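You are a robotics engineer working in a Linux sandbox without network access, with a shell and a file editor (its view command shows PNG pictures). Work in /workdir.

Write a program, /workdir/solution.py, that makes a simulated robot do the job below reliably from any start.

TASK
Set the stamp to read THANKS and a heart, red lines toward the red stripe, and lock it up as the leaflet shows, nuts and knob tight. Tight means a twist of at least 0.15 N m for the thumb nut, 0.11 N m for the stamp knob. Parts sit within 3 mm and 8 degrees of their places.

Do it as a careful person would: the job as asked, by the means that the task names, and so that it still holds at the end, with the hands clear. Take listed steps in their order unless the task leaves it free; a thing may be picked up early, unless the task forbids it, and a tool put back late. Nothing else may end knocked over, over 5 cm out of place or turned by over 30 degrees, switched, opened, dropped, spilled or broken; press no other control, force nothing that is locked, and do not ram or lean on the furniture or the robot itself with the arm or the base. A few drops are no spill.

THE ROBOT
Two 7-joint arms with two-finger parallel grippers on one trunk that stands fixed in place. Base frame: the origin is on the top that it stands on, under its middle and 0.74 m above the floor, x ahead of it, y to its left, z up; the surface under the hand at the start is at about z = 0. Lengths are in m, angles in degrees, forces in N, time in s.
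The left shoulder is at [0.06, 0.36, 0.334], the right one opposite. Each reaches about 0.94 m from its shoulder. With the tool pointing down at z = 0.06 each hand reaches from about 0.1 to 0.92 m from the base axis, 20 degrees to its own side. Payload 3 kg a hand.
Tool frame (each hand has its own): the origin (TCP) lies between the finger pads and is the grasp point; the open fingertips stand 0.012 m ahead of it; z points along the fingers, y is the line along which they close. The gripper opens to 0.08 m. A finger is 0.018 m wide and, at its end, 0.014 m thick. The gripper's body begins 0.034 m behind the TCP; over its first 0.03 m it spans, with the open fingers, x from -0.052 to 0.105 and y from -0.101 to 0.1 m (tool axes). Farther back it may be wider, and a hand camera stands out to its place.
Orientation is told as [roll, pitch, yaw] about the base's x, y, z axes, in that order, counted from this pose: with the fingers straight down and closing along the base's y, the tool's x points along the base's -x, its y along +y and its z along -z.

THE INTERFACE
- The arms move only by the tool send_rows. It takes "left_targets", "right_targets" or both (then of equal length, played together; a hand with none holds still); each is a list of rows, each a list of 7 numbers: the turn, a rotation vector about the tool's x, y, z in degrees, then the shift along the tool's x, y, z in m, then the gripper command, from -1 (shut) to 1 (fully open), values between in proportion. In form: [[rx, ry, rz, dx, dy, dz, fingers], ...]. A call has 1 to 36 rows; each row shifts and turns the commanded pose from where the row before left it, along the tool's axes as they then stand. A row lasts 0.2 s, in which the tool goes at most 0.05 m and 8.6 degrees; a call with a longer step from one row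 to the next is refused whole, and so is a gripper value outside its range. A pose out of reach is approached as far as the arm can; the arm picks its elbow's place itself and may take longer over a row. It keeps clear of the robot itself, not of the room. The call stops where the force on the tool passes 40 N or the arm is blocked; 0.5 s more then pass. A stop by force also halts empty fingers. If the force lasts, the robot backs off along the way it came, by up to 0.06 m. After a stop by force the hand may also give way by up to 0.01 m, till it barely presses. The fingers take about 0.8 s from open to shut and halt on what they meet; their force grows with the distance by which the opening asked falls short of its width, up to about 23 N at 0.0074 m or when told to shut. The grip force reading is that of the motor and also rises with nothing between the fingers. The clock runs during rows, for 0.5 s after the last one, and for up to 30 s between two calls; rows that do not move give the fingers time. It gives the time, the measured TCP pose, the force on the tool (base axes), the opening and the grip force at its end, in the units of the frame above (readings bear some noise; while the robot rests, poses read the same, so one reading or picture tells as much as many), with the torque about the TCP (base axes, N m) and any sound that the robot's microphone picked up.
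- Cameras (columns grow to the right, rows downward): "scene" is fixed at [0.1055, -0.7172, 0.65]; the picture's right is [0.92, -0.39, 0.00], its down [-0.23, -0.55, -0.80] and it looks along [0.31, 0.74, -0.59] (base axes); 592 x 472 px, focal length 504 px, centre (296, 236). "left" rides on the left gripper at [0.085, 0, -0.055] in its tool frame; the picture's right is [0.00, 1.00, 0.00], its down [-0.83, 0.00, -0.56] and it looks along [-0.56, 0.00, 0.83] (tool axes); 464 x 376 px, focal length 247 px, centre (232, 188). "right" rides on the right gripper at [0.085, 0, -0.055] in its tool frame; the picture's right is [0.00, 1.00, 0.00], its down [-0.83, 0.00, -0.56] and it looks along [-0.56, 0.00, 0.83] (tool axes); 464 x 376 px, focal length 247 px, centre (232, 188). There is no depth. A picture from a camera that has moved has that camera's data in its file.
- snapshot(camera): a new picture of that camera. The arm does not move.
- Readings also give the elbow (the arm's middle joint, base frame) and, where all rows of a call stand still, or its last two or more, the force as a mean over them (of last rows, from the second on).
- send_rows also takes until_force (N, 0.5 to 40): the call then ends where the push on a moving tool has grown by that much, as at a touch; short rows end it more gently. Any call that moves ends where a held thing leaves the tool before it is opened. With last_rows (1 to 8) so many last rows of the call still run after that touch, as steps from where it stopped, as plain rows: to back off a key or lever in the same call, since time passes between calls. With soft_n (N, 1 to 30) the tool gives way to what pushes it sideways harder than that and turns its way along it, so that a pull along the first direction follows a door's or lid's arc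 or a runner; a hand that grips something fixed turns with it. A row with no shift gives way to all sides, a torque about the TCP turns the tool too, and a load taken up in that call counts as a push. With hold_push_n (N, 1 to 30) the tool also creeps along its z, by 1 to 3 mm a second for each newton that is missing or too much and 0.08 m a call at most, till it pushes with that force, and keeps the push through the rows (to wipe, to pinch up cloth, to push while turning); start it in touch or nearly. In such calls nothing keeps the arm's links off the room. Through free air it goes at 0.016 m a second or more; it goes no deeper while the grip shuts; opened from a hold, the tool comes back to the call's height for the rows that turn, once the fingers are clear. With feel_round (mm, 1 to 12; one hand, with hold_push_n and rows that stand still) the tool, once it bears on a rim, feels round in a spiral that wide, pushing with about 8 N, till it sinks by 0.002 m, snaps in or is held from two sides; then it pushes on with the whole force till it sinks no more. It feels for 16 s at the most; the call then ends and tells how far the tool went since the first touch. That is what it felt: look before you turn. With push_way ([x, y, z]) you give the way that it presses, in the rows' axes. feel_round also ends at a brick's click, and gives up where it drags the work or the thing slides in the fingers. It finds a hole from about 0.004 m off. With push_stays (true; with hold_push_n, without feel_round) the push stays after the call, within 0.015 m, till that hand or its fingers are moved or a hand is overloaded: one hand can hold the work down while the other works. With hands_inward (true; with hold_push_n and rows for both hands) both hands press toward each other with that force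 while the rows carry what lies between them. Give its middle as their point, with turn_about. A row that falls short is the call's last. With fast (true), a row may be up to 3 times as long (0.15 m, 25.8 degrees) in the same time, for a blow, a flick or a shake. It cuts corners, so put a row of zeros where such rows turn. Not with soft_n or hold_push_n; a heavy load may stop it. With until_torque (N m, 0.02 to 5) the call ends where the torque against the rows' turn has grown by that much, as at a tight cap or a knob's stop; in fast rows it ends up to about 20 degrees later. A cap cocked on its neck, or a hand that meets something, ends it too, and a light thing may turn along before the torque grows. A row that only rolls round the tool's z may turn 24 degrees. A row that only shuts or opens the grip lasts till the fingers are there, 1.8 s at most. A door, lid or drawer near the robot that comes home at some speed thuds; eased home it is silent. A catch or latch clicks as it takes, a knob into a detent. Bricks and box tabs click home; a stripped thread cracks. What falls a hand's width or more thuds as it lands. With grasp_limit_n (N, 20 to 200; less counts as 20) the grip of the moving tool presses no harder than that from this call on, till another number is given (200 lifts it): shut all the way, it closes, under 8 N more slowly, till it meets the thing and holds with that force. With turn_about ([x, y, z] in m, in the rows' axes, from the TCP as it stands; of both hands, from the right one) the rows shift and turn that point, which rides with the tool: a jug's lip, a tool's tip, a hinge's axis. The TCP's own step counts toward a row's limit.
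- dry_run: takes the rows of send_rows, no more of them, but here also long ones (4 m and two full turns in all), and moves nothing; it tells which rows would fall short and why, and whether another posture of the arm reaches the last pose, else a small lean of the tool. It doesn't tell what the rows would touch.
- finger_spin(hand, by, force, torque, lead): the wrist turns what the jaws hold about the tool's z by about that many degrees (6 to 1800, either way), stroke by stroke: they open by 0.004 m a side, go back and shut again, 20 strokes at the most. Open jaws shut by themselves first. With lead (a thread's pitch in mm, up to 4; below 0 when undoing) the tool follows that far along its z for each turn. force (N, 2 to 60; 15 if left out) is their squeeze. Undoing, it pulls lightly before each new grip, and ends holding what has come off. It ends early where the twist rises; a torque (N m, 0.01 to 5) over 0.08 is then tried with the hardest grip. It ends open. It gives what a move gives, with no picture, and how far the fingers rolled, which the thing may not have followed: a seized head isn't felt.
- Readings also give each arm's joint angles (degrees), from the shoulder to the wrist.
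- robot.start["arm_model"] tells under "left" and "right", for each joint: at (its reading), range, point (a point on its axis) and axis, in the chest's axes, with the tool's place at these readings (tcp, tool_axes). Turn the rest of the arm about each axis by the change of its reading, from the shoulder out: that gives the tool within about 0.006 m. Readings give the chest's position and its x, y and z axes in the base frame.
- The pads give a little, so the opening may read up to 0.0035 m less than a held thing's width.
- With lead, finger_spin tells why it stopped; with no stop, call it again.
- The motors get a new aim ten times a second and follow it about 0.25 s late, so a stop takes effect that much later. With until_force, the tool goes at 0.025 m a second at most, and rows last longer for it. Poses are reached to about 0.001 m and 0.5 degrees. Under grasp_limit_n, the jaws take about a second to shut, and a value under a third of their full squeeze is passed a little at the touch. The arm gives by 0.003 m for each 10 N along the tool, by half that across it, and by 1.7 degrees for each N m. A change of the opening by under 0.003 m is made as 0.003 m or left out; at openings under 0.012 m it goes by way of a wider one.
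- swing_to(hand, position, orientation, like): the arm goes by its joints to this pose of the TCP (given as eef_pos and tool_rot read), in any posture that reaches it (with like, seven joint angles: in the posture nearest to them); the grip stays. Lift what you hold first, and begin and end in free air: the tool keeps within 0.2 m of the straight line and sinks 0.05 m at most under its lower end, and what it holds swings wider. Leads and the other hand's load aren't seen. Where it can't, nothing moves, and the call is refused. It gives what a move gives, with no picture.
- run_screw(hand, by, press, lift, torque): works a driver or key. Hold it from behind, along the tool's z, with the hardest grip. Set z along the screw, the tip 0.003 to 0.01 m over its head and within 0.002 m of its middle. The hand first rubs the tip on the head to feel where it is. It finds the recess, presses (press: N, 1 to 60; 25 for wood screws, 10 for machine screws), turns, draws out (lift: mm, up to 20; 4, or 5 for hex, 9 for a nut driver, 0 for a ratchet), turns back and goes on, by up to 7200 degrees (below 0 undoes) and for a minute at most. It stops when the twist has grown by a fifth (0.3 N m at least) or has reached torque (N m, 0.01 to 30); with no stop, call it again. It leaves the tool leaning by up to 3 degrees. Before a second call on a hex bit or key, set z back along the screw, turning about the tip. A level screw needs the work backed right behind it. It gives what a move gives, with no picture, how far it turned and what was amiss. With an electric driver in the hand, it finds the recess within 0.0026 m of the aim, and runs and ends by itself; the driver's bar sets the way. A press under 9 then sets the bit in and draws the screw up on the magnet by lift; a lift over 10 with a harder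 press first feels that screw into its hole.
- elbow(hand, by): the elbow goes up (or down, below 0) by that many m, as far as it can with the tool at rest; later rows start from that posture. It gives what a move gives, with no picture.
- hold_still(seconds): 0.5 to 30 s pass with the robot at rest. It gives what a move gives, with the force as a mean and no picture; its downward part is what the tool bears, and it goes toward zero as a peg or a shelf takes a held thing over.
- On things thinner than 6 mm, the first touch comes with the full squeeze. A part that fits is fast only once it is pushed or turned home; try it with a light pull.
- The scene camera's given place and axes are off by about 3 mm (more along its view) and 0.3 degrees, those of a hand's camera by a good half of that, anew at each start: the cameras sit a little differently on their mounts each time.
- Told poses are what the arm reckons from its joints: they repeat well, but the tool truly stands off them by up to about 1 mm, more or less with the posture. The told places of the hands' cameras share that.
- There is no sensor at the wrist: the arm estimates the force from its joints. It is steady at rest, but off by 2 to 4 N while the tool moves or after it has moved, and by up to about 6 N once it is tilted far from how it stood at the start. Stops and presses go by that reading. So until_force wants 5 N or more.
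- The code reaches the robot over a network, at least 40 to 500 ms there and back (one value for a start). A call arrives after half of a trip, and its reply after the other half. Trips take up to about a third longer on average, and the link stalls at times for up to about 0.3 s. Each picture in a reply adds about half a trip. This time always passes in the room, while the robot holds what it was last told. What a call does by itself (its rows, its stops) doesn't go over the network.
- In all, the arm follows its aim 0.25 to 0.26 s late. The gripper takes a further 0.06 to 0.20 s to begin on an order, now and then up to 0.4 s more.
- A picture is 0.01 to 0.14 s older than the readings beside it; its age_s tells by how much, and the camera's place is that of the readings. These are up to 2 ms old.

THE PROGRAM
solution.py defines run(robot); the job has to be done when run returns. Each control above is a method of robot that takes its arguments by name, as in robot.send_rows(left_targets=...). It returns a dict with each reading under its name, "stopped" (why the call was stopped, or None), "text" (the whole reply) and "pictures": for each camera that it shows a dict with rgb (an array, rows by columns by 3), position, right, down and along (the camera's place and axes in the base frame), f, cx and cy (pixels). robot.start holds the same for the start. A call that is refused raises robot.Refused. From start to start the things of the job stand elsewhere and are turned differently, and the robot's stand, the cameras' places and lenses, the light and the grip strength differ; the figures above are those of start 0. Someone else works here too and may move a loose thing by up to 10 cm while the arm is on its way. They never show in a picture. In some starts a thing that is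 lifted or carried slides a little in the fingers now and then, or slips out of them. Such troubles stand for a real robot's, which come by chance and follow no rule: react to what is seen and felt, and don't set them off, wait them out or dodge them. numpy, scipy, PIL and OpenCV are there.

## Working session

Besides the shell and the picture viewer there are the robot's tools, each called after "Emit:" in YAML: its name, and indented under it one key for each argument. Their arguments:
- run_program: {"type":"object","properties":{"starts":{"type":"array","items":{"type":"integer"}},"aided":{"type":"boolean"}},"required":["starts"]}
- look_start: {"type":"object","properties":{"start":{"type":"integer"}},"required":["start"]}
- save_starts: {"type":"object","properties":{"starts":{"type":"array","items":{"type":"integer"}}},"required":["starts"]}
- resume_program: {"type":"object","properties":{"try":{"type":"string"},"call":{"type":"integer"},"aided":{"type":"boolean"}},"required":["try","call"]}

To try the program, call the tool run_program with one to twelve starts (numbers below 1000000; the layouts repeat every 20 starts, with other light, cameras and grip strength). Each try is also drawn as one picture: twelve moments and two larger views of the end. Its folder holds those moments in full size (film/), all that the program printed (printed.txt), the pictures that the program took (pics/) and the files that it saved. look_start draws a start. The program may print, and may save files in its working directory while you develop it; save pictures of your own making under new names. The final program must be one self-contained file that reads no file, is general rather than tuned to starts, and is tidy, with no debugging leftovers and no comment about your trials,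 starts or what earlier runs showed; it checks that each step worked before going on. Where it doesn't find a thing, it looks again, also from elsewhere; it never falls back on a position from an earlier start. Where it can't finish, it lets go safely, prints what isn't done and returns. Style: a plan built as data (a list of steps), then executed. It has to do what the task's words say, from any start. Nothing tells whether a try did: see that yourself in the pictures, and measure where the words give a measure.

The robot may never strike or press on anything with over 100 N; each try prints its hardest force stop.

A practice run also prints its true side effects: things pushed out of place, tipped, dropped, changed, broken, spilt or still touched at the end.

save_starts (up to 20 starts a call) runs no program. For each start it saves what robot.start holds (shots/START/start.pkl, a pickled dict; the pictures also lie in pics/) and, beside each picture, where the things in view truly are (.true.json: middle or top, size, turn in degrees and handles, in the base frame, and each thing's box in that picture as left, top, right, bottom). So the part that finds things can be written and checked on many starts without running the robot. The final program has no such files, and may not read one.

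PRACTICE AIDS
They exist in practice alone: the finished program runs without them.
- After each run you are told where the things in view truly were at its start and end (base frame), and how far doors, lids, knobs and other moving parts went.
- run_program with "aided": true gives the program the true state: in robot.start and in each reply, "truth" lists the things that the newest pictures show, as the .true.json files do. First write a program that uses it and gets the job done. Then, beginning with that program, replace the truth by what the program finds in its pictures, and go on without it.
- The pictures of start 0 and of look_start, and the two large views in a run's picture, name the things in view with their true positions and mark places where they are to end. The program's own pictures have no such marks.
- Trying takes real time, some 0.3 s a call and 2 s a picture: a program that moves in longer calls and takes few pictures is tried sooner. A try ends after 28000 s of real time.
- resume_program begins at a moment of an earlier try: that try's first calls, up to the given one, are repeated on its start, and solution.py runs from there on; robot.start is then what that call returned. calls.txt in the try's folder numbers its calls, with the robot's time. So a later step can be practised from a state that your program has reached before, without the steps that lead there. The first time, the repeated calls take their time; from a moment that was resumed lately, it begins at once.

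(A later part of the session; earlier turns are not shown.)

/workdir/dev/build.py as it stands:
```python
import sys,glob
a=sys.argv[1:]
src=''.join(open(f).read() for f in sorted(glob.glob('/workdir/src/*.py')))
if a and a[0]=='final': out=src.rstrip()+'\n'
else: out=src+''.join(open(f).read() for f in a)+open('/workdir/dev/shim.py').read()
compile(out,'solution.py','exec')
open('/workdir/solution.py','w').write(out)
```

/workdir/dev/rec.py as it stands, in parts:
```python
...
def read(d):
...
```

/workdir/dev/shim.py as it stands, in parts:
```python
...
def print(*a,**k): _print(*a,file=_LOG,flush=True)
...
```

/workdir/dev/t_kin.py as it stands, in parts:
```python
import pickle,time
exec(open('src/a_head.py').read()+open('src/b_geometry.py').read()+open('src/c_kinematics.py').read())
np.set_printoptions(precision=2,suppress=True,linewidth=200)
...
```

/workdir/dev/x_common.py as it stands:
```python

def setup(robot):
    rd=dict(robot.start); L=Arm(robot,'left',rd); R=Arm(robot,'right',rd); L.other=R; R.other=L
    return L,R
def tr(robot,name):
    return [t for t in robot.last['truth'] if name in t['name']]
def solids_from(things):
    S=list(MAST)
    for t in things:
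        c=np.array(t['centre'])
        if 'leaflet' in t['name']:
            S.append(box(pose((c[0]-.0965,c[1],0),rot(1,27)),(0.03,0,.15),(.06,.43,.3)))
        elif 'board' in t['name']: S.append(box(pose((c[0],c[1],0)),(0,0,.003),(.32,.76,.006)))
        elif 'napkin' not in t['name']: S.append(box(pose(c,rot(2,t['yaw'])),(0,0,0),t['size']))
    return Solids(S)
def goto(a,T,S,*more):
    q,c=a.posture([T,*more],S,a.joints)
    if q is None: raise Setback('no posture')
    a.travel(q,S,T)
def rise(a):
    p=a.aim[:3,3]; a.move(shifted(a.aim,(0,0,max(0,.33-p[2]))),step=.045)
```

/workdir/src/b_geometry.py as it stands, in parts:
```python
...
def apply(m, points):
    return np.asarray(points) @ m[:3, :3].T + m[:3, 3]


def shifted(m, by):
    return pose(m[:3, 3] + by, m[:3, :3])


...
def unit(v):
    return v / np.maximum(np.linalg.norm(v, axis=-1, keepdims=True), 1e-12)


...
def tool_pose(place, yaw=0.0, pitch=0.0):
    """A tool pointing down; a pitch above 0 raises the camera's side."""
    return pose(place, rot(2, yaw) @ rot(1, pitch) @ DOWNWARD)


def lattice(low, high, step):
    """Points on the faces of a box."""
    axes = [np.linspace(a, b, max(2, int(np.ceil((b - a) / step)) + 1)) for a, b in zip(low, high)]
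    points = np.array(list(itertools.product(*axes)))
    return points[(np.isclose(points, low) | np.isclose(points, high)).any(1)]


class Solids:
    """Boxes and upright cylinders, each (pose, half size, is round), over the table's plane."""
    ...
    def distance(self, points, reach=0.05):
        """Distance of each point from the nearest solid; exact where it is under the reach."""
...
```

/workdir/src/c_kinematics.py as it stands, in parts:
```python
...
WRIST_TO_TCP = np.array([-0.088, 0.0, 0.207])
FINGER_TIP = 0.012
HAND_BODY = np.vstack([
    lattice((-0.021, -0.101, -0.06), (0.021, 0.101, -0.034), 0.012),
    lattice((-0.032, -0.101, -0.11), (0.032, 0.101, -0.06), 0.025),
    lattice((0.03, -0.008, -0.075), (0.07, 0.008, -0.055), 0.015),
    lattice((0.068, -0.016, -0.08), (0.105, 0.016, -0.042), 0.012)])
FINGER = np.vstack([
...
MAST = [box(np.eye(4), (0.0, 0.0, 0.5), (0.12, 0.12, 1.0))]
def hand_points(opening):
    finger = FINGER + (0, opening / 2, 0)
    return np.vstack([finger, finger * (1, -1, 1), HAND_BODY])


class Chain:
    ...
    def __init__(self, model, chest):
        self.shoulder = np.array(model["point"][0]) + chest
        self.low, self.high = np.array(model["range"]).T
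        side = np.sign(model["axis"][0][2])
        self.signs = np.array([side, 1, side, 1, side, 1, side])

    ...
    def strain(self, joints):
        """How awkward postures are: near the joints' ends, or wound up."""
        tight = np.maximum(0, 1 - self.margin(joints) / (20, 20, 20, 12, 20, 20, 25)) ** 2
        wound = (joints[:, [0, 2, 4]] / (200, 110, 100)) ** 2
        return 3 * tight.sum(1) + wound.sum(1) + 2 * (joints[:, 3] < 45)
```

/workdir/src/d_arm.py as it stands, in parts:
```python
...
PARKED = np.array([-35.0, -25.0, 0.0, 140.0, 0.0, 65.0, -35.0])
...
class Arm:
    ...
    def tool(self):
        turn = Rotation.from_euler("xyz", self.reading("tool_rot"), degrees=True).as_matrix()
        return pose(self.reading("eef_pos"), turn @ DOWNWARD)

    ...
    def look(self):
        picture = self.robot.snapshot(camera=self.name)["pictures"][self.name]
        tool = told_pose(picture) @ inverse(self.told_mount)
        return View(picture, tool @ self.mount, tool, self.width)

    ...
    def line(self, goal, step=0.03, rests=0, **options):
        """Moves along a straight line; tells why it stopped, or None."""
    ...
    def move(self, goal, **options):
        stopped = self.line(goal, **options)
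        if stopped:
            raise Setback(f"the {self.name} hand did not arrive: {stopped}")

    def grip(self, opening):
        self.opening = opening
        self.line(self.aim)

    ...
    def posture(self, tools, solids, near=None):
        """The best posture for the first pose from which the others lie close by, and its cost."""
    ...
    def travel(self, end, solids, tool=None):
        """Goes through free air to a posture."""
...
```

```bash
cd /workdir
cat > dev/x_probe.py <<'E'
def run(robot):
    L,R=setup(robot); S=solids_from(robot.start['truth'])
    for a in (L,R): rise(a); a.travel(PARKED,S)
    R.grip(.04)
    for p in (40,50,60,70,80,-20,-30,-40,-50):
        yaw=0 if p>0 else 180
        T=tool_pose((.36,-.60,.11),yaw,p)
        try: goto(R,T,Solids(MAST),shifted(T,(0,0,-.08)))
        except Setback as e: print(p,e); continue
        print('PROBE',p,R.line(shifted(T,(0,0,-.105)),step=.004,until_force=6),R.tool[2,3])
        R.move(T)
    goto(R,tool_pose((.40,-.10,.30),0,0),Solids(MAST))
    goto(L,tool_pose((.40,.15,.30),90,-50),Solids(MAST)); L.look()
E
python3 dev/build.py dev/x_common.py dev/x_probe.py
```

```text
(no output)
```

Emit:
run_program:
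  starts: [9]
  aided: true

```text
start 9: the program ran to its end; ended at 103 s after 39 calls; force stops 0; side effects: none; picture: runs/015_start9/film.png
truly, at the start (base frame, m): letter k block middle [0.368, 0.518, 0.009], turned 33.0 degrees; heart block middle [0.333, 0.528, 0.009], turned 130.0 degrees; letter a block middle [0.461, 0.426, 0.021], turned 47.0 degrees; letter s block middle [0.454, 0.5, 0.015], turned -144.0 degrees; letter t block middle [0.477, 0.176, 0.021], turned -77.0 degrees; letter n block middle [0.258, 0.163, 0.021], turned 51.0 degrees; letter h block middle [0.27, 0.037, 0.021], turned -11.0 degrees; locking plate middle [0.323, -0.126, 0.014], turned -4.0 degrees; thumb nut middle [0.328, 0.005, 0.013], turned -118.0 degrees; thumb nut middle [0.377, -0.275, 0.01], turned -53.0 degrees; stamp knob middle [0.507, -0.208, 0.021], turned -137.0 degrees; stamp leaflet middle [0.643, 0.11, 0.133], turned -90.0 degrees; letter r block middle [0.318, 0.415, 0.021], turned 0.0 degrees; letter e block middle [0.458, 0.291, 0.021], turned -90.0 degrees; stamp frame middle [0.403, 0.11, 0.029], turned -90.0 degrees; stamp parts board middle [0.373, 0.11, 0.008], turned -90.0 degrees
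truly, at the end (base frame, m): letter k block middle [0.368, 0.518, 0.009], turned 33.0 degrees; heart block middle [0.333, 0.528, 0.009], turned 130.0 degrees; letter a block middle [0.461, 0.426, 0.021], turned 47.0 degrees; letter s block middle [0.454, 0.5, 0.015], turned -144.0 degrees; letter t block middle [0.477, 0.176, 0.021], turned -77.0 degrees; letter n block middle [0.258, 0.163, 0.021], turned 51.0 degrees; letter h block middle [0.27, 0.037, 0.021], turned -11.0 degrees; locking plate middle [0.323, -0.126, 0.014], turned -4.0 degrees; thumb nut middle [0.328, 0.005, 0.013], turned -118.0 degrees; thumb nut middle [0.377, -0.275, 0.01], turned -53.0 degrees; stamp knob middle [0.507, -0.208, 0.021], turned -137.0 degrees; letter e block middle [0.458, 0.291, 0.021], turned -90.0 degrees; stamp frame middle [0.403, 0.11, 0.029], turned -90.0 degrees; stamp parts board middle [0.373, 0.11, 0.008], turned -90.0 degrees; stamp leaflet middle [0.643, 0.11, 0.133], turned -90.0 degrees; letter r block middle [0.318, 0.415, 0.021], turned 0.0 degrees
CRASH ^
  File "solution.py", line 474, in run
    goto(L,tool_pose((.40,.15,.30),90,-50),Solids(MAST)); L.look()
    ~~~~^^^^^^^^^^^^^^^^^^^^^^^^^^^^^^^^^^^^^^^^^^^^^^^^
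  File "solution.py", line 459, in goto
    a.travel(q,S,T)
    ~~~~~~~~^^^^^^^
  File "solution.py", line 426, in travel
    raise Setback(f"the {self.name} arm finds no clear way")
<run_path>.Setback: the left arm finds no clear way
```

```bash
cd /workdir; grep -E "PROBE|^-?[0-9]+ |REFUSED" runs/015_start9/log.txt | sed 's/stopped in row.*got//' | cut -c1-160; ls shots/*/pics/*scene.png | head -3
```

```text
PROBE 40  0.0152
PROBE 50  0.0146
PROBE 60  0.0223
PROBE 70  0.0332
80 no posture
PROBE -20  0.0149
PROBE -30  0.0151
PROBE -40  0.0232
PROBE -50  0.0417
  #33 swing_to left REFUSED it found no way there; nothing moved [0.4  0.15 0.3 ] [ -36.   42.   97.  123.  -52.  120. -189.]
  #35 swing_to left REFUSED it found no way there; nothing moved [0.4  0.15 0.3 ] [ -36.   42.   97.  123.  -52.  120. -189.]
  #37 swing_to left REFUSED it found no way there; nothing moved [0.409 0.179 0.331] [ -41.   13.   88.  121.  -36.  111. -175.]
  #38 swing_to left REFUSED it found no way there; nothing moved [0.412 0.196 0.368] [ -30.   -5.   70.  120.  -28.  108. -168.]
  #39 swing_to left REFUSED it found no way there; nothing moved [0.412 0.196 0.368] [ -30.   -5.   70.  120.  -28.  108. -168.]
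shots/0/pics/000_scene.png
shots/1/pics/000_scene.png
shots/10/pics/000_scene.png
```

View /workdir/runs/015_start9/film.png

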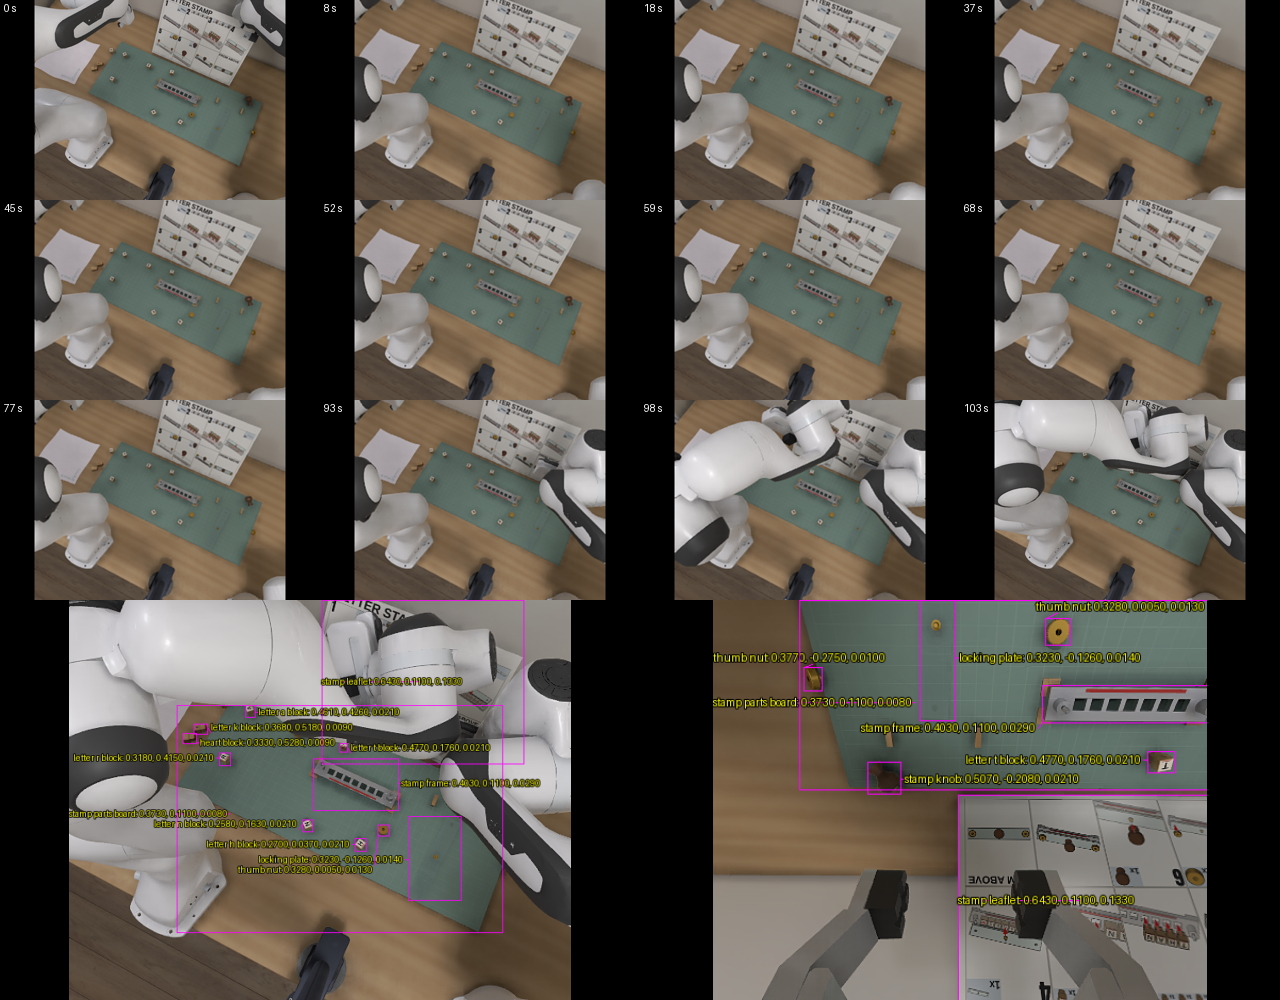

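```bash
cd /workdir
python3 - <<'E'
p='src/c_kinematics.py'; s=open(p).read()
s=s.replace("""    lattice((-0.021, -0.101, -0.06), (0.021, 0.101, -0.034), 0.012),
    lattice((-0.032, -0.101, -0.11), (0.032, 0.101, -0.06), 0.025),
    lattice((0.03, -0.008, -0.075), (0.07, 0.008, -0.055), 0.015),
    lattice((0.068, -0.016, -0.08), (0.105, 0.016, -0.042), 0.012)])""","""    lattice((-0.025, -0.101, -0.045), (0.025, 0.101, -0.034), 0.013),
    lattice((-0.052, -0.101, -0.11), (0.034, 0.101, -0.045), 0.022),
    lattice((0.03, -0.008, -0.075), (0.07, 0.008, -0.055), 0.02),
    lattice((0.068, -0.016, -0.08), (0.102, 0.016, -0.05), 0.016)])""")
s=s.replace("""        side = np.sign(""","""        self.high[3] = min(self.high[3], MOST_FOLDED)
        side = np.sign(""")
s=s.replace("FINGER_TIP = 0.012\n","MOST_FOLDED = 165.0\nFINGER_TIP = 0.012\n")
s=s.replace("(20, 20, 20, 12, 20, 20, 25)","(20, 20, 20, 9, 20, 20, 25)")
open(p,'w').write(s)
E
cat > dev/x_data.py <<'E'
def view_pose(a,p,dist,yaw,pitch):
    T=tool_pose((0,0,0),yaw,pitch); C=T@a.mount
    return shifted(T,np.array(p)-C[:3,3]-dist*unit(C[:3,2]-0.12*C[:3,1]))
def best(a,cands,S):
    out=[]
    for T,extra in cands:
        if S.distance(apply(T,hand_points(a.width))).min()<.012: continue
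        q,c=a.posture([T],S,a.joints)
        if q is not None: out.append((c+extra,q,T))
    return min(out,key=lambda o:o[0]) if out else None
def run(robot):
    L,R=setup(robot); known={}
    def note():
        for t in robot.last.get('truth',[]): known[t['name']+(str(round(t['centre'][1],2)) if 'nut' in t['name'] else '')]=t
    note(); S=solids_from(known.values())
    rng=np.random.default_rng(int(abs(L.aim[0,3])*1e4))
    for a in (L,R): rise(a); a.travel(PARKED,S)
    for a,sg in ((L,1),(R,-1)):
        for x,y in ((.27,.5),(.27,.3),(.27,.1),(.45,.1),(.45,.3),(.45,.5)):
            b=best(a,[(view_pose(a,(x,sg*y+.03,0),.26,yw,pt),abs(pt-34)/40) for yw in range(-180,180,30) for pt in (14,24,34,44)],S)
            if b is None: print('no view',x,y); continue
            a.travel(b[1],S,b[2]); print('SURVEY'); a.look(); note()
        a.travel(PARKED,S)
    S=solids_from(known.values())
    blocks=[t for t in known.values() if 'block' in t['name']]; rng.shuffle(blocks); blocks.sort(key=lambda t:-t['tilt']-(t['centre'][2]<.018))
    fr=[t for t in known.values() if 'frame' in t['name']]
    todo={L:blocks[:4]+fr,R:[t for t in known.values() if any(k in t['name'] for k in('nut','knob','plate'))]+fr}
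    for a in (L,R):
        for t in todo[a]:
          for rep in range(2 if t['tilt']>2 else 1):
            c=np.array(t['centre']); y0=t['yaw']
            if 'frame' in t['name']: c=c+(0,rng.uniform(-.08,.08),0)
            yaws=(y0,y0+180) if any(k in t['name'] for k in('plate','knob','frame')) else (y0,y0+90,y0+180,y0+270)
            pits=(-30,-20,20,45) if rep else (-20,0,20)
            b=best(a,[(tool_pose(c+(0,0,.065),yw,pt),rng.uniform(0,1)+(0 if rep else abs(pt)/15)) for yw in yaws for pt in pits],S)
            if b is None: print('no hover',t['name']); continue
            try: a.travel(b[1],S,b[2])
            except Setback as e: print(e); continue
            if 'frame' in t['name']: a.grip(.025)
            print('HOVER',t['name']); a.look()
        a.travel(PARKED,S)
E
python3 dev/build.py dev/x_common.py dev/x_data.py
```

```text
(no output)
```

Emit:
run_program:
  starts: [20,21,22,24,25,28,29,31,34,37,38,39]
  aided: true

```text
start 20: the program ran to its end; ended at 91 s after 60 calls; force stops 0; side effects: none; picture: runs/016_start20/film.png
truly, at the start (base frame, m): letter k block middle [0.409, 0.352, 0.021], turned -124.0 degrees; heart block middle [0.293, 0.149, 0.021], turned 91.0 degrees; letter a block middle [0.244, 0.28, 0.021], turned -72.0 degrees; letter s block middle [0.287, 0.031, 0.021], turned 21.0 degrees; letter t block middle [0.491, 0.211, 0.021], turned 7.0 degrees; letter n block middle [0.322, 0.367, 0.021], turned -148.0 degrees; letter h block middle [0.393, 0.267, 0.021], turned 133.0 degrees; locking plate middle [0.422, -0.222, 0.021], turned -117.0 degrees; thumb nut middle [0.353, -0.09, 0.013], turned 102.0 degrees; thumb nut middle [0.501, -0.27, 0.013], turned 41.0 degrees;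 stamp knob middle [0.327, -0.352, 0.021], turned -38.0 degrees; stamp leaflet middle [0.643, 0.01, 0.133], turned -90.0 degrees; letter r block middle [0.318, 0.315, 0.021], turned 0.0 degrees; letter e block middle [0.458, 0.191, 0.021], turned -90.0 degrees; teal stitched napkin middle [0.336, 0.602, 0.001], its own corners [[0.468, 0.48, 0.001], [0.459, 0.724, 0.002], [0.213, 0.718, 0.001], [0.221, 0.474, 0.003]], 100% lying open; stamp frame middle [0.403, 0.01, 0.029], turned -90.0 degrees
truly, at the end (base frame, m): letter k block middle [0.409, 0.352, 0.021], turned -124.0 degrees; heart block middle [0.293, 0.149, 0.021], turned 91.0 degrees; letter a block middle [0.244, 0.28, 0.021], turned -72.0 degrees; letter s block middle [0.287, 0.031, 0.021], turned 21.0 degrees; letter t block middle [0.491, 0.211, 0.021], turned 7.0 degrees; letter n block middle [0.322, 0.367, 0.021], turned -148.0 degrees; letter h block middle [0.393, 0.267, 0.021], turned 133.0 degrees; locking plate middle [0.378, -0.224, 0.014], turned -103.0 degrees; thumb nut middle [0.353, -0.09, 0.013], turned 102.0 degrees; thumb nut middle [0.501, -0.27, 0.013], turned 41.0 degrees; stamp knob middle [0.327, -0.352, 0.021], turned -38.0 degrees; teal stitched napkin middle [0.336, 0.602, 0.001], its own corners [[0.468, 0.48, 0.001], [0.459, 0.724, 0.002], [0.213, 0.718, 0.001], [0.221, 0.474, 0.003]], 100% lying open; letter r block middle [0.318, 0.315, 0.021], turned 0.0 degrees

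start 21: the program ran to its end; ended at 20 s after 18 calls; force stops 0; side effects: none; picture: runs/016_start21/film.png
truly, at the start (base frame, m): letter k block middle [0.288, 0.146, 0.021], turned -100.0 degrees; heart block middle [0.26, 0.02, 0.021], turned 122.0 degrees; letter a block middle [0.328, 0.404, 0.015], turned -180.0 degrees; letter s block middle [0.192, -0.013, 0.021], turned -11.0 degrees; letter t block middle [0.313, 0.235, 0.021], turned 60.0 degrees; letter n block middle [0.297, 0.024, 0.021], turned 18.0 degrees; letter h block middle [0.183, 0.05, 0.021], turned -63.0 degrees; locking plate middle [0.372, -0.225, 0.02], turned -89.0 degrees; thumb nut middle [0.447, -0.248, 0.013], turned -129.0 degrees; thumb nut middle [0.299, -0.189, 0.013], turned -179.0 degrees; stamp knob middle [0.312, -0.313, 0.021], turned 132.0 degrees; stamp leaflet middle [0.593, 0.01, 0.133], turned -90.0 degrees; letter e block middle [0.408, 0.191, 0.021], turned -90.0 degrees; stamp frame middle [0.353, 0.01, 0.029], turned -90.0 degrees; letter r block middle [0.268, 0.315, 0.021], turned 0.0 degrees; stamp parts board middle [0.323, 0.01, 0.008], turned -90.0 degrees
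truly, at the end (base frame, m): letter k block middle [0.288, 0.146, 0.021], turned -100.0 degrees; heart block middle [0.26, 0.02, 0.021], turned 122.0 degrees; letter a block middle [0.328, 0.404, 0.015], turned -180.0 degrees; letter s block middle [0.192, -0.013, 0.021], turned -11.0 degrees; letter t block middle [0.313, 0.235, 0.021], turned 60.0 degrees; letter n block middle [0.297, 0.024, 0.021], turned 18.0 degrees; letter h block middle [0.183, 0.05, 0.021], turned -63.0 degrees; locking plate middle [0.372, -0.225, 0.02], turned -89.0 degrees; thumb nut middle [0.447, -0.248, 0.013], turned -129.0 degrees; thumb nut middle [0.299, -0.189, 0.013], turned -179.0 degrees; stamp knob middle [0.312, -0.313, 0.021], turned 132.0 degrees; teal stitched napkin middle [0.286, 0.602, 0.001], its own corners [[0.418, 0.48, 0.001], [0.409, 0.724, 0.002], [0.163, 0.718, 0.001], [0.171, 0.474, 0.003]], 100% lying open; letter r block middle [0.268, 0.315, 0.021], turned 0.0 degrees; letter e block middle [0.408, 0.191, 0.021], turned -90.0 degrees
CRASH ^^^^^^^^^^^
  File "solution.py", line 425, in travel
    return self.swing(end, tool)
           ~~~~~~~~~~^^^^^^^^^^^
  File "solution.py", line 413, in swing
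    raise Setback(f"the {self.name} arm did not arrive: {reply['stopped']}")
<run_path>.Setback: the left arm did not arrive: stopped (left hand): the arm was blocked (hand on something outside); the commanded pose is now the measured one

start 22: the program ran to its end; ended at 17 s after 16 calls; force stops 0; side effects: none; picture: runs/016_start22/film.png
truly, at the start (base frame, m): letter k block middle [0.33, 0.317, 0.021], turned -47.0 degrees; heart block middle [0.3, 0.072, 0.021], turned 146.0 degrees; letter a block middle [0.247, -0.001, 0.021], turned -106.0 degrees; letter s block middle [0.28, -0.094, 0.021], turned -133.0 degrees; letter t block middle [0.441, -0.01, 0.021], turned 131.0 degrees; letter n block middle [0.385, 0.276, 0.021], turned 7.0 degrees; letter h block middle [0.199, 0.199, 0.021], turned 69.0 degrees; locking plate middle [0.295, -0.282, 0.014], turned 14.0 degrees; thumb nut middle [0.291, -0.17, 0.013], turned 108.0 degrees; thumb nut middle [0.481, -0.339, 0.013], turned -65.0 degrees; stamp knob middle [0.26, -0.439, 0.015], turned -133.0 degrees; stamp leaflet middle [0.602, -0.04, 0.133], turned -90.0 degrees; letter e block middle [0.408, 0.141, 0.021], turned -90.0 degrees; stamp frame middle [0.353, -0.04, 0.029], turned -90.0 degrees; letter r block middle [0.268, 0.265, 0.021], turned 0.0 degrees; stamp parts board middle [0.323, -0.04, 0.008], turned -90.0 degrees
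truly, at the end (base frame, m): letter k block middle [0.33, 0.317, 0.021], turned -47.0 degrees; heart block middle [0.3, 0.072, 0.021], turned 146.0 degrees; letter a block middle [0.247, -0.001, 0.021], turned -106.0 degrees; letter s block middle [0.28, -0.094, 0.021], turned -133.0 degrees; letter t block middle [0.441, -0.01, 0.021], turned 131.0 degrees; letter n block middle [0.385, 0.276, 0.021], turned 7.0 degrees; letter h block middle [0.199, 0.199, 0.021], turned 69.0 degrees; locking plate middle [0.295, -0.282, 0.014], turned 14.0 degrees; thumb nut middle [0.291, -0.17, 0.013], turned 108.0 degrees; thumb nut middle [0.481, -0.339, 0.013], turned -65.0 degrees; stamp knob middle [0.26, -0.439, 0.015], turned -133.0 degrees; letter e block middle [0.408, 0.141, 0.021], turned -90.0 degrees; letter r block middle [0.268, 0.265, 0.021], turned 0.0 degrees; teal stitched napkin middle [0.286, 0.552, 0.001], its own corners [[0.418, 0.43, 0.001], [0.409, 0.674, 0.002], [0.163, 0.668, 0.001], [0.171, 0.424, 0.003]], 100% lying open; stamp leaflet middle [0.602, -0.04, 0.133], turned -90.0 degrees
CRASH ook(); note()
    ~~~~~~~~^^^^^^^^^^^^^
  File "solution.py", line 425, in travel
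    return self.swing(end, tool)
           ~~~~~~~~~~^^^^^^^^^^^
  File "solution.py", line 413, in swing
    raise Setback(f"the {self.name} arm did not arrive: {reply['stopped']}")
<run_path>.Setback: the left arm did not arrive: stopped (left hand): the arm was blocked; the commanded pose is now the measured one

start 24: the program ran to its end; ended at 21 s after 16 calls; force stops 0; side effects: none; picture: runs/016_start24/film.png
truly, at the start (base frame, m): letter k block middle [0.412, 0.338, 0.021], turned -75.0 degrees; heart block middle [0.212, 0.219, 0.021], turned -142.0 degrees; letter a block middle [0.289, 0.339, 0.021], turned -38.0 degrees; letter s block middle [0.294, 0.083, 0.021], turned 24.0 degrees; letter t block middle [0.461, -0.028, 0.021], turned -152.0 degrees; letter n block middle [0.198, 0.035, 0.021], turned -98.0 degrees; letter h block middle [0.172, -0.025, 0.021], turned 80.0 degrees; locking plate middle [0.428, -0.338, 0.022], turned 34.0 degrees; thumb nut middle [0.278, -0.225, 0.013], turned -90.0 degrees; thumb nut middle [0.298, -0.294, 0.013], turned -12.0 degrees; stamp knob middle [0.278, -0.355, 0.028], turned -90.0 degrees; stamp leaflet middle [0.593, -0.04, 0.133], turned -90.0 degrees; letter e block middle [0.408, 0.141, 0.021], turned -90.0 degrees; stamp frame middle [0.353, -0.04, 0.029], turned -90.0 degrees; stamp parts board middle [0.323, -0.04, 0.008], turned -90.0 degrees; letter r block middle [0.268, 0.265, 0.021], turned 0.0 degrees
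truly, at the end (base frame, m): letter k block middle [0.412, 0.338, 0.021], turned -75.0 degrees; heart block middle [0.212, 0.219, 0.021], turned -142.0 degrees; letter a block middle [0.289, 0.339, 0.021], turned -38.0 degrees; letter s block middle [0.294, 0.083, 0.021], turned 24.0 degrees; letter t block middle [0.461, -0.028, 0.021], turned -152.0 degrees; letter n block middle [0.198, 0.035, 0.021], turned -98.0 degrees; letter h block middle [0.172, -0.025, 0.021], turned 80.0 degrees; locking plate middle [0.428, -0.338, 0.022], turned 34.0 degrees; thumb nut middle [0.278, -0.225, 0.013], turned -90.0 degrees; thumb nut middle [0.298, -0.294, 0.013], turned -12.0 degrees; stamp knob middle [0.278, -0.355, 0.028], turned -90.0 degrees; letter e block middle [0.408, 0.141, 0.021], turned -90.0 degrees; letter r block middle [0.268, 0.265, 0.021], turned 0.0 degrees; teal stitched napkin middle [0.286, 0.552, 0.001], its own corners [[0.418, 0.43, 0.001], [0.409, 0.674, 0.002], [0.163, 0.668, 0.001], [0.171, 0.424, 0.003]], 100% lying open; stamp leaflet middle [0.593, -0.04, 0.133], turned -90.0 degrees
CRASH ^^^^^^^^^^^
  File "solution.py", line 425, in travel
    return self.swing(end, tool)
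           ~~~~~~~~~~^^^^^^^^^^^
  File "solution.py", line 413, in swing
    raise Setback(f"the {self.name} arm did not arrive: {reply['stopped']}")
<run_path>.Setback: the left arm did not arrive: stopped (left hand): the arm was blocked (hand on something outside); the commanded pose is now the measured one

start 25: the program ran to its end; ended at 92 s after 68 calls; force stops 0; side effects: none; picture: runs/016_start25/film.png
truly, at the start (base frame, m): letter k block middle [0.25, 0.315, 0.021], turned -178.0 degrees; heart block middle [0.426, 0.343, 0.021], turned -17.0 degrees; letter a block middle [0.333, 0.255, 0.021], turned 62.0 degrees; letter s block middle [0.251, 0.036, 0.021], turned 145.0 degrees; letter t block middle [0.436, 0.231, 0.021], turned 5.0 degrees; letter n block middle [0.34, -0.012, 0.021], turned 0.0 degrees; letter h block middle [0.254, 0.22, 0.021], turned 103.0 degrees; locking plate middle [0.33, -0.15, 0.014], turned 1.0 degrees; thumb nut middle [0.382, -0.283, 0.013], turned 10.0 degrees; thumb nut middle [0.539, -0.249, 0.011], turned -86.0 degrees; stamp knob middle [0.343, -0.078, 0.021], turned 137.0 degrees; stamp leaflet middle [0.643, 0.01, 0.133], turned -90.0 degrees; letter r block middle [0.318, 0.315, 0.021], turned 0.0 degrees; letter e block middle [0.458, 0.191, 0.021], turned -90.0 degrees; stamp frame middle [0.403, 0.01, 0.029], turned -90.0 degrees; stamp parts board middle [0.373, 0.01, 0.008], turned -90.0 degrees
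truly, at the end (base frame, m): letter k block middle [0.25, 0.315, 0.021], turned -178.0 degrees; heart block middle [0.426, 0.343, 0.021], turned -17.0 degrees; letter a block middle [0.333, 0.255, 0.021], turned 62.0 degrees; letter s block middle [0.251, 0.036, 0.021], turned 145.0 degrees; letter t block middle [0.436, 0.231, 0.021], turned 5.0 degrees; letter n block middle [0.34, -0.012, 0.021], turned 0.0 degrees; letter h block middle [0.254, 0.22, 0.021], turned 103.0 degrees; locking plate middle [0.33, -0.15, 0.014], turned 1.0 degrees; thumb nut middle [0.382, -0.283, 0.013], turned 10.0 degrees; thumb nut middle [0.539, -0.249, 0.011], turned -86.0 degrees; stamp knob middle [0.343, -0.078, 0.021], turned 137.0 degrees; teal stitched napkin middle [0.336, 0.602, 0.001], its own corners [[0.468, 0.48, 0.001], [0.459, 0.724, 0.002], [0.212, 0.718, 0.001], [0.221, 0.474, 0.003]], 100% lying open; letter r block middle [0.318, 0.315, 0.021], turned 0.0 degrees

start 28: the program ran to its end; ended at 92 s after 62 calls; force stops 0; side effects: none; picture: runs/016_start28/film.png
truly, at the start (base frame, m): letter k block middle [0.271, 0.277, 0.021], turned -46.0 degrees; heart block middle [0.237, 0.346, 0.021], turned -96.0 degrees; letter a block middle [0.245, 0.417, 0.021], turned -100.0 degrees; letter s block middle [0.219, 0.105, 0.021], turned 74.0 degrees; letter t block middle [0.472, 0.212, 0.021], turned -76.0 degrees; letter n block middle [0.281, 0.314, 0.021], turned 0.0 degrees; letter h block middle [0.253, 0.194, 0.021], turned 134.0 degrees; locking plate middle [0.405, -0.279, 0.012], turned -179.0 degrees; thumb nut middle [0.49, -0.125, 0.013], turned 20.0 degrees; thumb nut middle [0.398, -0.209, 0.013], turned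 144.0 degrees; stamp knob middle [0.501, -0.18, 0.021], turned 130.0 degrees; stamp leaflet middle [0.643, 0.11, 0.133], turned -90.0 degrees; letter e block middle [0.458, 0.291, 0.021], turned -90.0 degrees; letter r block middle [0.318, 0.415, 0.021], turned 0.0 degrees; stamp frame middle [0.403, 0.11, 0.029], turned -90.0 degrees; teal stitched napkin middle [0.336, 0.702, 0.001], its own corners [[0.468, 0.58, 0.001], [0.459, 0.824, 0.002], [0.213, 0.818, 0.001], [0.221, 0.574, 0.003]], 100% lying open
truly, at the end (base frame, m): letter k block middle [0.271, 0.277, 0.021], turned -46.0 degrees; heart block middle [0.237, 0.346, 0.021], turned -96.0 degrees; letter a block middle [0.245, 0.417, 0.021], turned -100.0 degrees; letter s block middle [0.219, 0.105, 0.021], turned 74.0 degrees; letter t block middle [0.472, 0.212, 0.021], turned -76.0 degrees; letter n block middle [0.281, 0.314, 0.021], turned 0.0 degrees; letter h block middle [0.253, 0.194, 0.021], turned 134.0 degrees; locking plate middle [0.405, -0.279, 0.012], turned -179.0 degrees; thumb nut middle [0.49, -0.125, 0.013], turned 20.0 degrees; thumb nut middle [0.398, -0.209, 0.013], turned 144.0 degrees; stamp knob middle [0.501, -0.18, 0.021], turned 130.0 degrees; teal stitched napkin middle [0.336, 0.702, 0.001], its own corners [[0.468, 0.58, 0.001], [0.459, 0.824, 0.002], [0.213, 0.818, 0.001], [0.221, 0.574, 0.003]], 100% lying open; letter r block middle [0.318, 0.415, 0.021], turned 0.0 degrees

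start 29: the program ran to its end; ended at 102 s after 64 calls; force stops 0; side effects: none; picture: runs/016_start29/film.png
truly, at the start (base frame, m): letter k block middle [0.368, 0.518, 0.009], turned 33.0 degrees; heart block middle [0.333, 0.528, 0.009], turned 130.0 degrees; letter a block middle [0.461, 0.426, 0.021], turned 47.0 degrees; letter s block middle [0.454, 0.5, 0.015], turned -144.0 degrees; letter t block middle [0.477, 0.176, 0.021], turned -77.0 degrees; letter n block middle [0.258, 0.163, 0.021], turned 51.0 degrees; letter h block middle [0.27, 0.037, 0.021], turned -11.0 degrees; locking plate middle [0.323, -0.126, 0.014], turned -4.0 degrees; thumb nut middle [0.328, 0.005, 0.013], turned -118.0 degrees; thumb nut middle [0.377, -0.275, 0.01], turned -53.0 degrees; stamp knob middle [0.507, -0.208, 0.021], turned -137.0 degrees; stamp leaflet middle [0.643, 0.11, 0.133], turned -90.0 degrees; stamp frame middle [0.403, 0.11, 0.029], turned -90.0 degrees; stamp parts board middle [0.373, 0.11, 0.008], turned -90.0 degrees; letter e block middle [0.458, 0.291, 0.021], turned -90.0 degrees; letter r block middle [0.318, 0.415, 0.021], turned 0.0 degrees
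truly, at the end (base frame, m): letter k block middle [0.368, 0.518, 0.009], turned 33.0 degrees; heart block middle [0.333, 0.528, 0.009], turned 130.0 degrees; letter a block middle [0.461, 0.426, 0.021], turned 47.0 degrees; letter s block middle [0.454, 0.5, 0.015], turned -144.0 degrees; letter t block middle [0.477, 0.176, 0.021], turned -77.0 degrees; letter n block middle [0.258, 0.163, 0.021], turned 51.0 degrees; letter h block middle [0.27, 0.037, 0.021], turned -11.0 degrees; locking plate middle [0.323, -0.126, 0.014], turned -4.0 degrees; thumb nut middle [0.328, 0.005, 0.013], turned -118.0 degrees; thumb nut middle [0.377, -0.275, 0.01], turned -53.0 degrees; stamp knob middle [0.507, -0.208, 0.021], turned -137.0 degrees; teal stitched napkin middle [0.336, 0.702, 0.001], its own corners [[0.468, 0.58, 0.001], [0.459, 0.824, 0.002], [0.213, 0.818, 0.001], [0.221, 0.574, 0.003]], 100% lying open; letter r block middle [0.318, 0.415, 0.021], turned 0.0 degrees

start 31: the program ran to its end; ended at 24 s after 16 calls; force stops 0; side effects: none; picture: runs/016_start31/film.png
truly, at the start (base frame, m): letter k block middle [0.216, 0.223, 0.021], turned -134.0 degrees; heart block middle [0.226, -0.051, 0.021], turned 14.0 degrees; letter a block middle [0.305, 0.099, 0.021], turned -152.0 degrees; letter s block middle [0.41, 0.316, 0.021], turned 154.0 degrees; letter t block middle [0.426, -0.056, 0.021], turned -9.0 degrees; letter n block middle [0.302, 0.167, 0.021], turned 6.0 degrees; letter h block middle [0.392, 0.228, 0.021], turned 14.0 degrees; locking plate middle [0.43, -0.372, 0.014], turned -145.0 degrees; thumb nut middle [0.308, -0.241, 0.013], turned -14.0 degrees; thumb nut middle [0.336, -0.328, 0.013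], turned 35.0 degrees; stamp knob middle [0.274, -0.403, 0.021], turned -121.0 degrees; letter e block middle [0.408, 0.141, 0.021], turned -90.0 degrees; stamp leaflet middle [0.597, -0.035, 0.133], turned -89.0 degrees; letter r block middle [0.268, 0.265, 0.021], turned 0.0 degrees; stamp frame middle [0.353, -0.04, 0.029], turned -90.0 degrees; stamp parts board middle [0.323, -0.04, 0.008], turned -90.0 degrees
truly, at the end (base frame, m): letter k block middle [0.216, 0.223, 0.021], turned -134.0 degrees; heart block middle [0.226, -0.051, 0.021], turned 14.0 degrees; letter a block middle [0.305, 0.099, 0.021], turned -152.0 degrees; letter s block middle [0.41, 0.316, 0.021], turned 154.0 degrees; letter t block middle [0.426, -0.056, 0.021], turned -9.0 degrees; letter n block middle [0.302, 0.167, 0.021], turned 6.0 degrees; letter h block middle [0.392, 0.228, 0.021], turned 14.0 degrees; locking plate middle [0.43, -0.372, 0.014], turned -145.0 degrees; thumb nut middle [0.308, -0.241, 0.013], turned -14.0 degrees; thumb nut middle [0.336, -0.328, 0.013], turned 35.0 degrees; stamp knob middle [0.274, -0.403, 0.021], turned -121.0 degrees; letter e block middle [0.408, 0.141, 0.021], turned -90.0 degrees; letter r block middle [0.268, 0.265, 0.021], turned 0.0 degrees; teal stitched napkin middle [0.286, 0.552, 0.001], its own corners [[0.418, 0.43, 0.001], [0.409, 0.674, 0.002], [0.162, 0.668, 0.001], [0.171, 0.424, 0.003]], 100% lying open; stamp leaflet middle [0.597, -0.035, 0.133], turned -89.0 degrees
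CRASH ^^^^^^^^^^^
  File "solution.py", line 425, in travel
    return self.swing(end, tool)
           ~~~~~~~~~~^^^^^^^^^^^
  File "solution.py", line 413, in swing
    raise Setback(f"the {self.name} arm did not arrive: {reply['stopped']}")
<run_path>.Setback: the left arm did not arrive: stopped (left hand): the arm was blocked (hand on something outside); the commanded pose is now the measured one

start 34: the program ran to its end; ended at 104 s after 61 calls; force stops 0; side effects: none; picture: runs/016_start34/film.png
truly, at the start (base frame, m): letter k block middle [0.437, 0.385, 0.021], turned 151.0 degrees; heart block middle [0.421, 0.475, 0.009], turned 158.0 degrees; letter a block middle [0.307, 0.403, 0.021], turned 178.0 degrees; letter s block middle [0.342, 0.091, 0.021], turned -139.0 degrees; letter t block middle [0.48, -0.067, 0.021], turned 13.0 degrees; letter n block middle [0.239, 0.016, 0.021], turned 81.0 degrees; letter h block middle [0.276, 0.054, 0.021], turned -102.0 degrees; locking plate middle [0.449, -0.23, 0.024], turned -91.0 degrees; thumb nut middle [0.346, -0.12, 0.013], turned -136.0 degrees; thumb nut middle [0.336, -0.333, 0.007], turned -88.0 degrees; stamp knob middle [0.389, -0.295, 0.021], turned -68.0 degrees; letter e block middle [0.458, 0.241, 0.021], turned -90.0 degrees; stamp leaflet middle [0.643, 0.06, 0.133], turned -90.0 degrees; stamp frame middle [0.403, 0.06, 0.029], turned -90.0 degrees; letter r block middle [0.318, 0.365, 0.021], turned 0.0 degrees; stamp parts board middle [0.373, 0.06, 0.008], turned -90.0 degrees
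truly, at the end (base frame, m): letter k block middle [0.437, 0.385, 0.021], turned 151.0 degrees; heart block middle [0.421, 0.475, 0.009], turned 158.0 degrees; letter a block middle [0.307, 0.403, 0.021], turned 178.0 degrees; letter s block middle [0.342, 0.091, 0.021], turned -139.0 degrees; letter t block middle [0.48, -0.067, 0.021], turned 13.0 degrees; letter n block middle [0.239, 0.016, 0.021], turned 81.0 degrees; letter h block middle [0.276, 0.054, 0.021], turned -102.0 degrees; locking plate middle [0.449, -0.23, 0.024], turned -91.0 degrees; thumb nut middle [0.346, -0.12, 0.013], turned -136.0 degrees; thumb nut middle [0.336, -0.333, 0.007], turned -88.0 degrees; stamp knob middle [0.389, -0.295, 0.021], turned -68.0 degrees; teal stitched napkin middle [0.336, 0.652, 0.001], its own corners [[0.468, 0.53, 0.001], [0.459, 0.774, 0.002], [0.213, 0.768, 0.001], [0.221, 0.524, 0.003]], 100% lying open; letter r block middle [0.318, 0.365, 0.021], turned 0.0 degrees

start 37: the program ran to its end; ended at 95 s after 71 calls; force stops 0; side effects: none; picture: runs/016_start37/film.png
truly, at the start (base frame, m): letter k block middle [0.177, 0.168, 0.021], turned -45.0 degrees; heart block middle [0.216, 0.096, 0.021], turned 160.0 degrees; letter a block middle [0.384, 0.283, 0.021], turned 66.0 degrees; letter s block middle [0.285, 0.378, 0.021], turned -114.0 degrees; letter t block middle [0.46, 0.151, 0.021], turned -117.0 degrees; letter n block middle [0.179, -0.003, 0.021], turned -138.0 degrees; letter h block middle [0.249, -0.044, 0.021], turned 127.0 degrees; locking plate middle [0.364, -0.322, 0.021], turned -151.0 degrees; thumb nut middle [0.342, -0.283, 0.013], turned 178.0 degrees; thumb nut middle [0.302, -0.132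, 0.013], turned -166.0 degrees; stamp knob middle [0.293, -0.204, 0.021], turned 118.0 degrees; stamp leaflet middle [0.593, 0.01, 0.133], turned -90.0 degrees; stamp frame middle [0.353, 0.01, 0.029], turned -90.0 degrees; letter e block middle [0.408, 0.191, 0.021], turned -90.0 degrees; stamp parts board middle [0.323, 0.01, 0.008], turned -90.0 degrees; letter r block middle [0.268, 0.315, 0.021], turned 0.0 degrees
truly, at the end (base frame, m): letter k block middle [0.177, 0.168, 0.021], turned -45.0 degrees; heart block middle [0.216, 0.096, 0.021], turned 160.0 degrees; letter a block middle [0.384, 0.283, 0.021], turned 66.0 degrees; letter s block middle [0.285, 0.378, 0.021], turned -114.0 degrees; letter t block middle [0.46, 0.151, 0.021], turned -117.0 degrees; letter n block middle [0.179, -0.003, 0.021], turned -138.0 degrees; letter h block middle [0.249, -0.044, 0.021], turned 127.0 degrees; locking plate middle [0.364, -0.322, 0.021], turned -151.0 degrees; thumb nut middle [0.342, -0.283, 0.013], turned 178.0 degrees; thumb nut middle [0.302, -0.132, 0.013], turned -166.0 degrees; stamp knob middle [0.293, -0.204, 0.021], turned 118.0 degrees; teal stitched napkin middle [0.286, 0.602, 0.001], its own corners [[0.418, 0.48, 0.001], [0.409, 0.724, 0.002], [0.163, 0.718, 0.001], [0.171, 0.474, 0.003]], 100% lying open

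start 38: the program ran to its end; ended at 92 s after 59 calls; force stops 0; side effects: none; picture: runs/016_start38/film.png
truly, at the start (base frame, m): letter k block middle [0.427, 0.277, 0.021], turned 10.0 degrees; heart block middle [0.272, 0.25, 0.021], turned 27.0 degrees; letter a block middle [0.417, 0.355, 0.021], turned 80.0 degrees; letter s block middle [0.285, 0.192, 0.021], turned 89.0 degrees; letter t block middle [0.518, -0.1, 0.021], turned 98.0 degrees; letter n block middle [0.323, 0.356, 0.021], turned 27.0 degrees; letter h block middle [0.261, 0.002, 0.021], turned 84.0 degrees; locking plate middle [0.447, -0.356, 0.019], turned -89.0 degrees; thumb nut middle [0.518, -0.287, 0.013], turned -58.0 degrees; thumb nut middle [0.389, -0.239, 0.013], turned 70.0 degrees; stamp knob middle [0.333, -0.358, 0.021], turned 120.0 degrees; letter e block middle [0.458, 0.191, 0.021], turned -90.0 degrees; stamp leaflet middle [0.643, 0.01, 0.133], turned -90.0 degrees; stamp frame middle [0.403, 0.01, 0.029], turned -90.0 degrees; letter r block middle [0.318, 0.315, 0.021], turned 0.0 degrees; stamp parts board middle [0.373, 0.01, 0.008], turned -90.0 degrees
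truly, at the end (base frame, m): letter k block middle [0.427, 0.277, 0.021], turned 10.0 degrees; heart block middle [0.272, 0.25, 0.021], turned 27.0 degrees; letter a block middle [0.417, 0.355, 0.021], turned 80.0 degrees; letter s block middle [0.25, 0.118, 0.021], turned 51.0 degrees; letter t block middle [0.518, -0.1, 0.021], turned 98.0 degrees; letter n block middle [0.323, 0.356, 0.021], turned 27.0 degrees; letter h block middle [0.261, 0.002, 0.021], turned 84.0 degrees; locking plate middle [0.447, -0.356, 0.019], turned -89.0 degrees; thumb nut middle [0.518, -0.287, 0.013], turned -58.0 degrees; thumb nut middle [0.389, -0.239, 0.013], turned 70.0 degrees; stamp knob middle [0.333, -0.358, 0.021], turned 120.0 degrees; teal stitched napkin middle [0.336, 0.602, 0.001], its own corners [[0.468, 0.48, 0.001], [0.459, 0.724, 0.002], [0.213, 0.718, 0.001], [0.221, 0.474, 0.003]], 100% lying open; letter r block middle [0.318, 0.315, 0.021], turned 0.0 degrees

start 39: the program ran to its end; ended at 39 s after 32 calls; force stops 0; side effects: none; picture: runs/016_start39/film.png
truly, at the start (base frame, m): letter k block middle [0.314, 0.408, 0.021], turned 153.0 degrees; heart block middle [0.224, 0.067, 0.021], turned 76.0 degrees; letter a block middle [0.303, 0.099, 0.021], turned -58.0 degrees; letter s block middle [0.184, 0.202, 0.021], turned -150.0 degrees; letter t block middle [0.403, 0.028, 0.021], turned 103.0 degrees; letter n block middle [0.203, 0.153, 0.021], turned 170.0 degrees; letter h block middle [0.256, -0.011, 0.021], turned -138.0 degrees; locking plate middle [0.444, -0.256, 0.02], turned -8.0 degrees; thumb nut middle [0.463, -0.194, 0.013], turned 45.0 degrees; thumb nut middle [0.277, -0.062, 0.013], turned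 -139.0 degrees; stamp knob middle [0.288, -0.121, 0.021], turned -40.0 degrees; letter e block middle [0.408, 0.241, 0.021], turned -90.0 degrees; stamp leaflet middle [0.593, 0.06, 0.133], turned -90.0 degrees; stamp frame middle [0.353, 0.06, 0.029], turned -90.0 degrees; letter r block middle [0.268, 0.365, 0.021], turned 0.0 degrees; stamp parts board middle [0.323, 0.06, 0.008], turned -90.0 degrees
truly, at the end (base frame, m): letter k block middle [0.314, 0.408, 0.021], turned 153.0 degrees; heart block middle [0.224, 0.067, 0.021], turned 76.0 degrees; letter a block middle [0.303, 0.099, 0.021], turned -58.0 degrees; letter s block middle [0.184, 0.202, 0.021], turned -150.0 degrees; letter t block middle [0.403, 0.028, 0.021], turned 103.0 degrees; letter n block middle [0.203, 0.153, 0.021], turned 170.0 degrees; letter h block middle [0.256, -0.011, 0.021], turned -138.0 degrees; locking plate middle [0.444, -0.256, 0.02], turned -8.0 degrees; thumb nut middle [0.463, -0.194, 0.013], turned 45.0 degrees; thumb nut middle [0.277, -0.062, 0.013], turned -139.0 degrees; stamp knob middle [0.288, -0.121, 0.021], turned -40.0 degrees; stamp leaflet middle [0.593, 0.06, 0.133], turned -90.0 degrees; teal stitched napkin middle [0.286, 0.652, 0.001], its own corners [[0.418, 0.53, 0.001], [0.409, 0.774, 0.002], [0.163, 0.768, 0.001], [0.171, 0.524, 0.003]], 100% lying open; stamp frame middle [0.353, 0.06, 0.029], turned -90.0 degrees; stamp parts board middle [0.323, 0.06, 0.008], turned -90.0 degrees; letter r block middle [0.268, 0.365, 0.021], turned 0.0 degrees
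CRASH k(); note()
    ~~~~~~~~^^^^^^^^^^^^^
  File "solution.py", line 425, in travel
    return self.swing(end, tool)
           ~~~~~~~~~~^^^^^^^^^^^
  File "solution.py", line 413, in swing
    raise Setback(f"the {self.name} arm did not arrive: {reply['stopped']}")
<run_path>.Setback: the right arm did not arrive: stopped (right hand): the arm was blocked; the commanded pose is now the measured one
```

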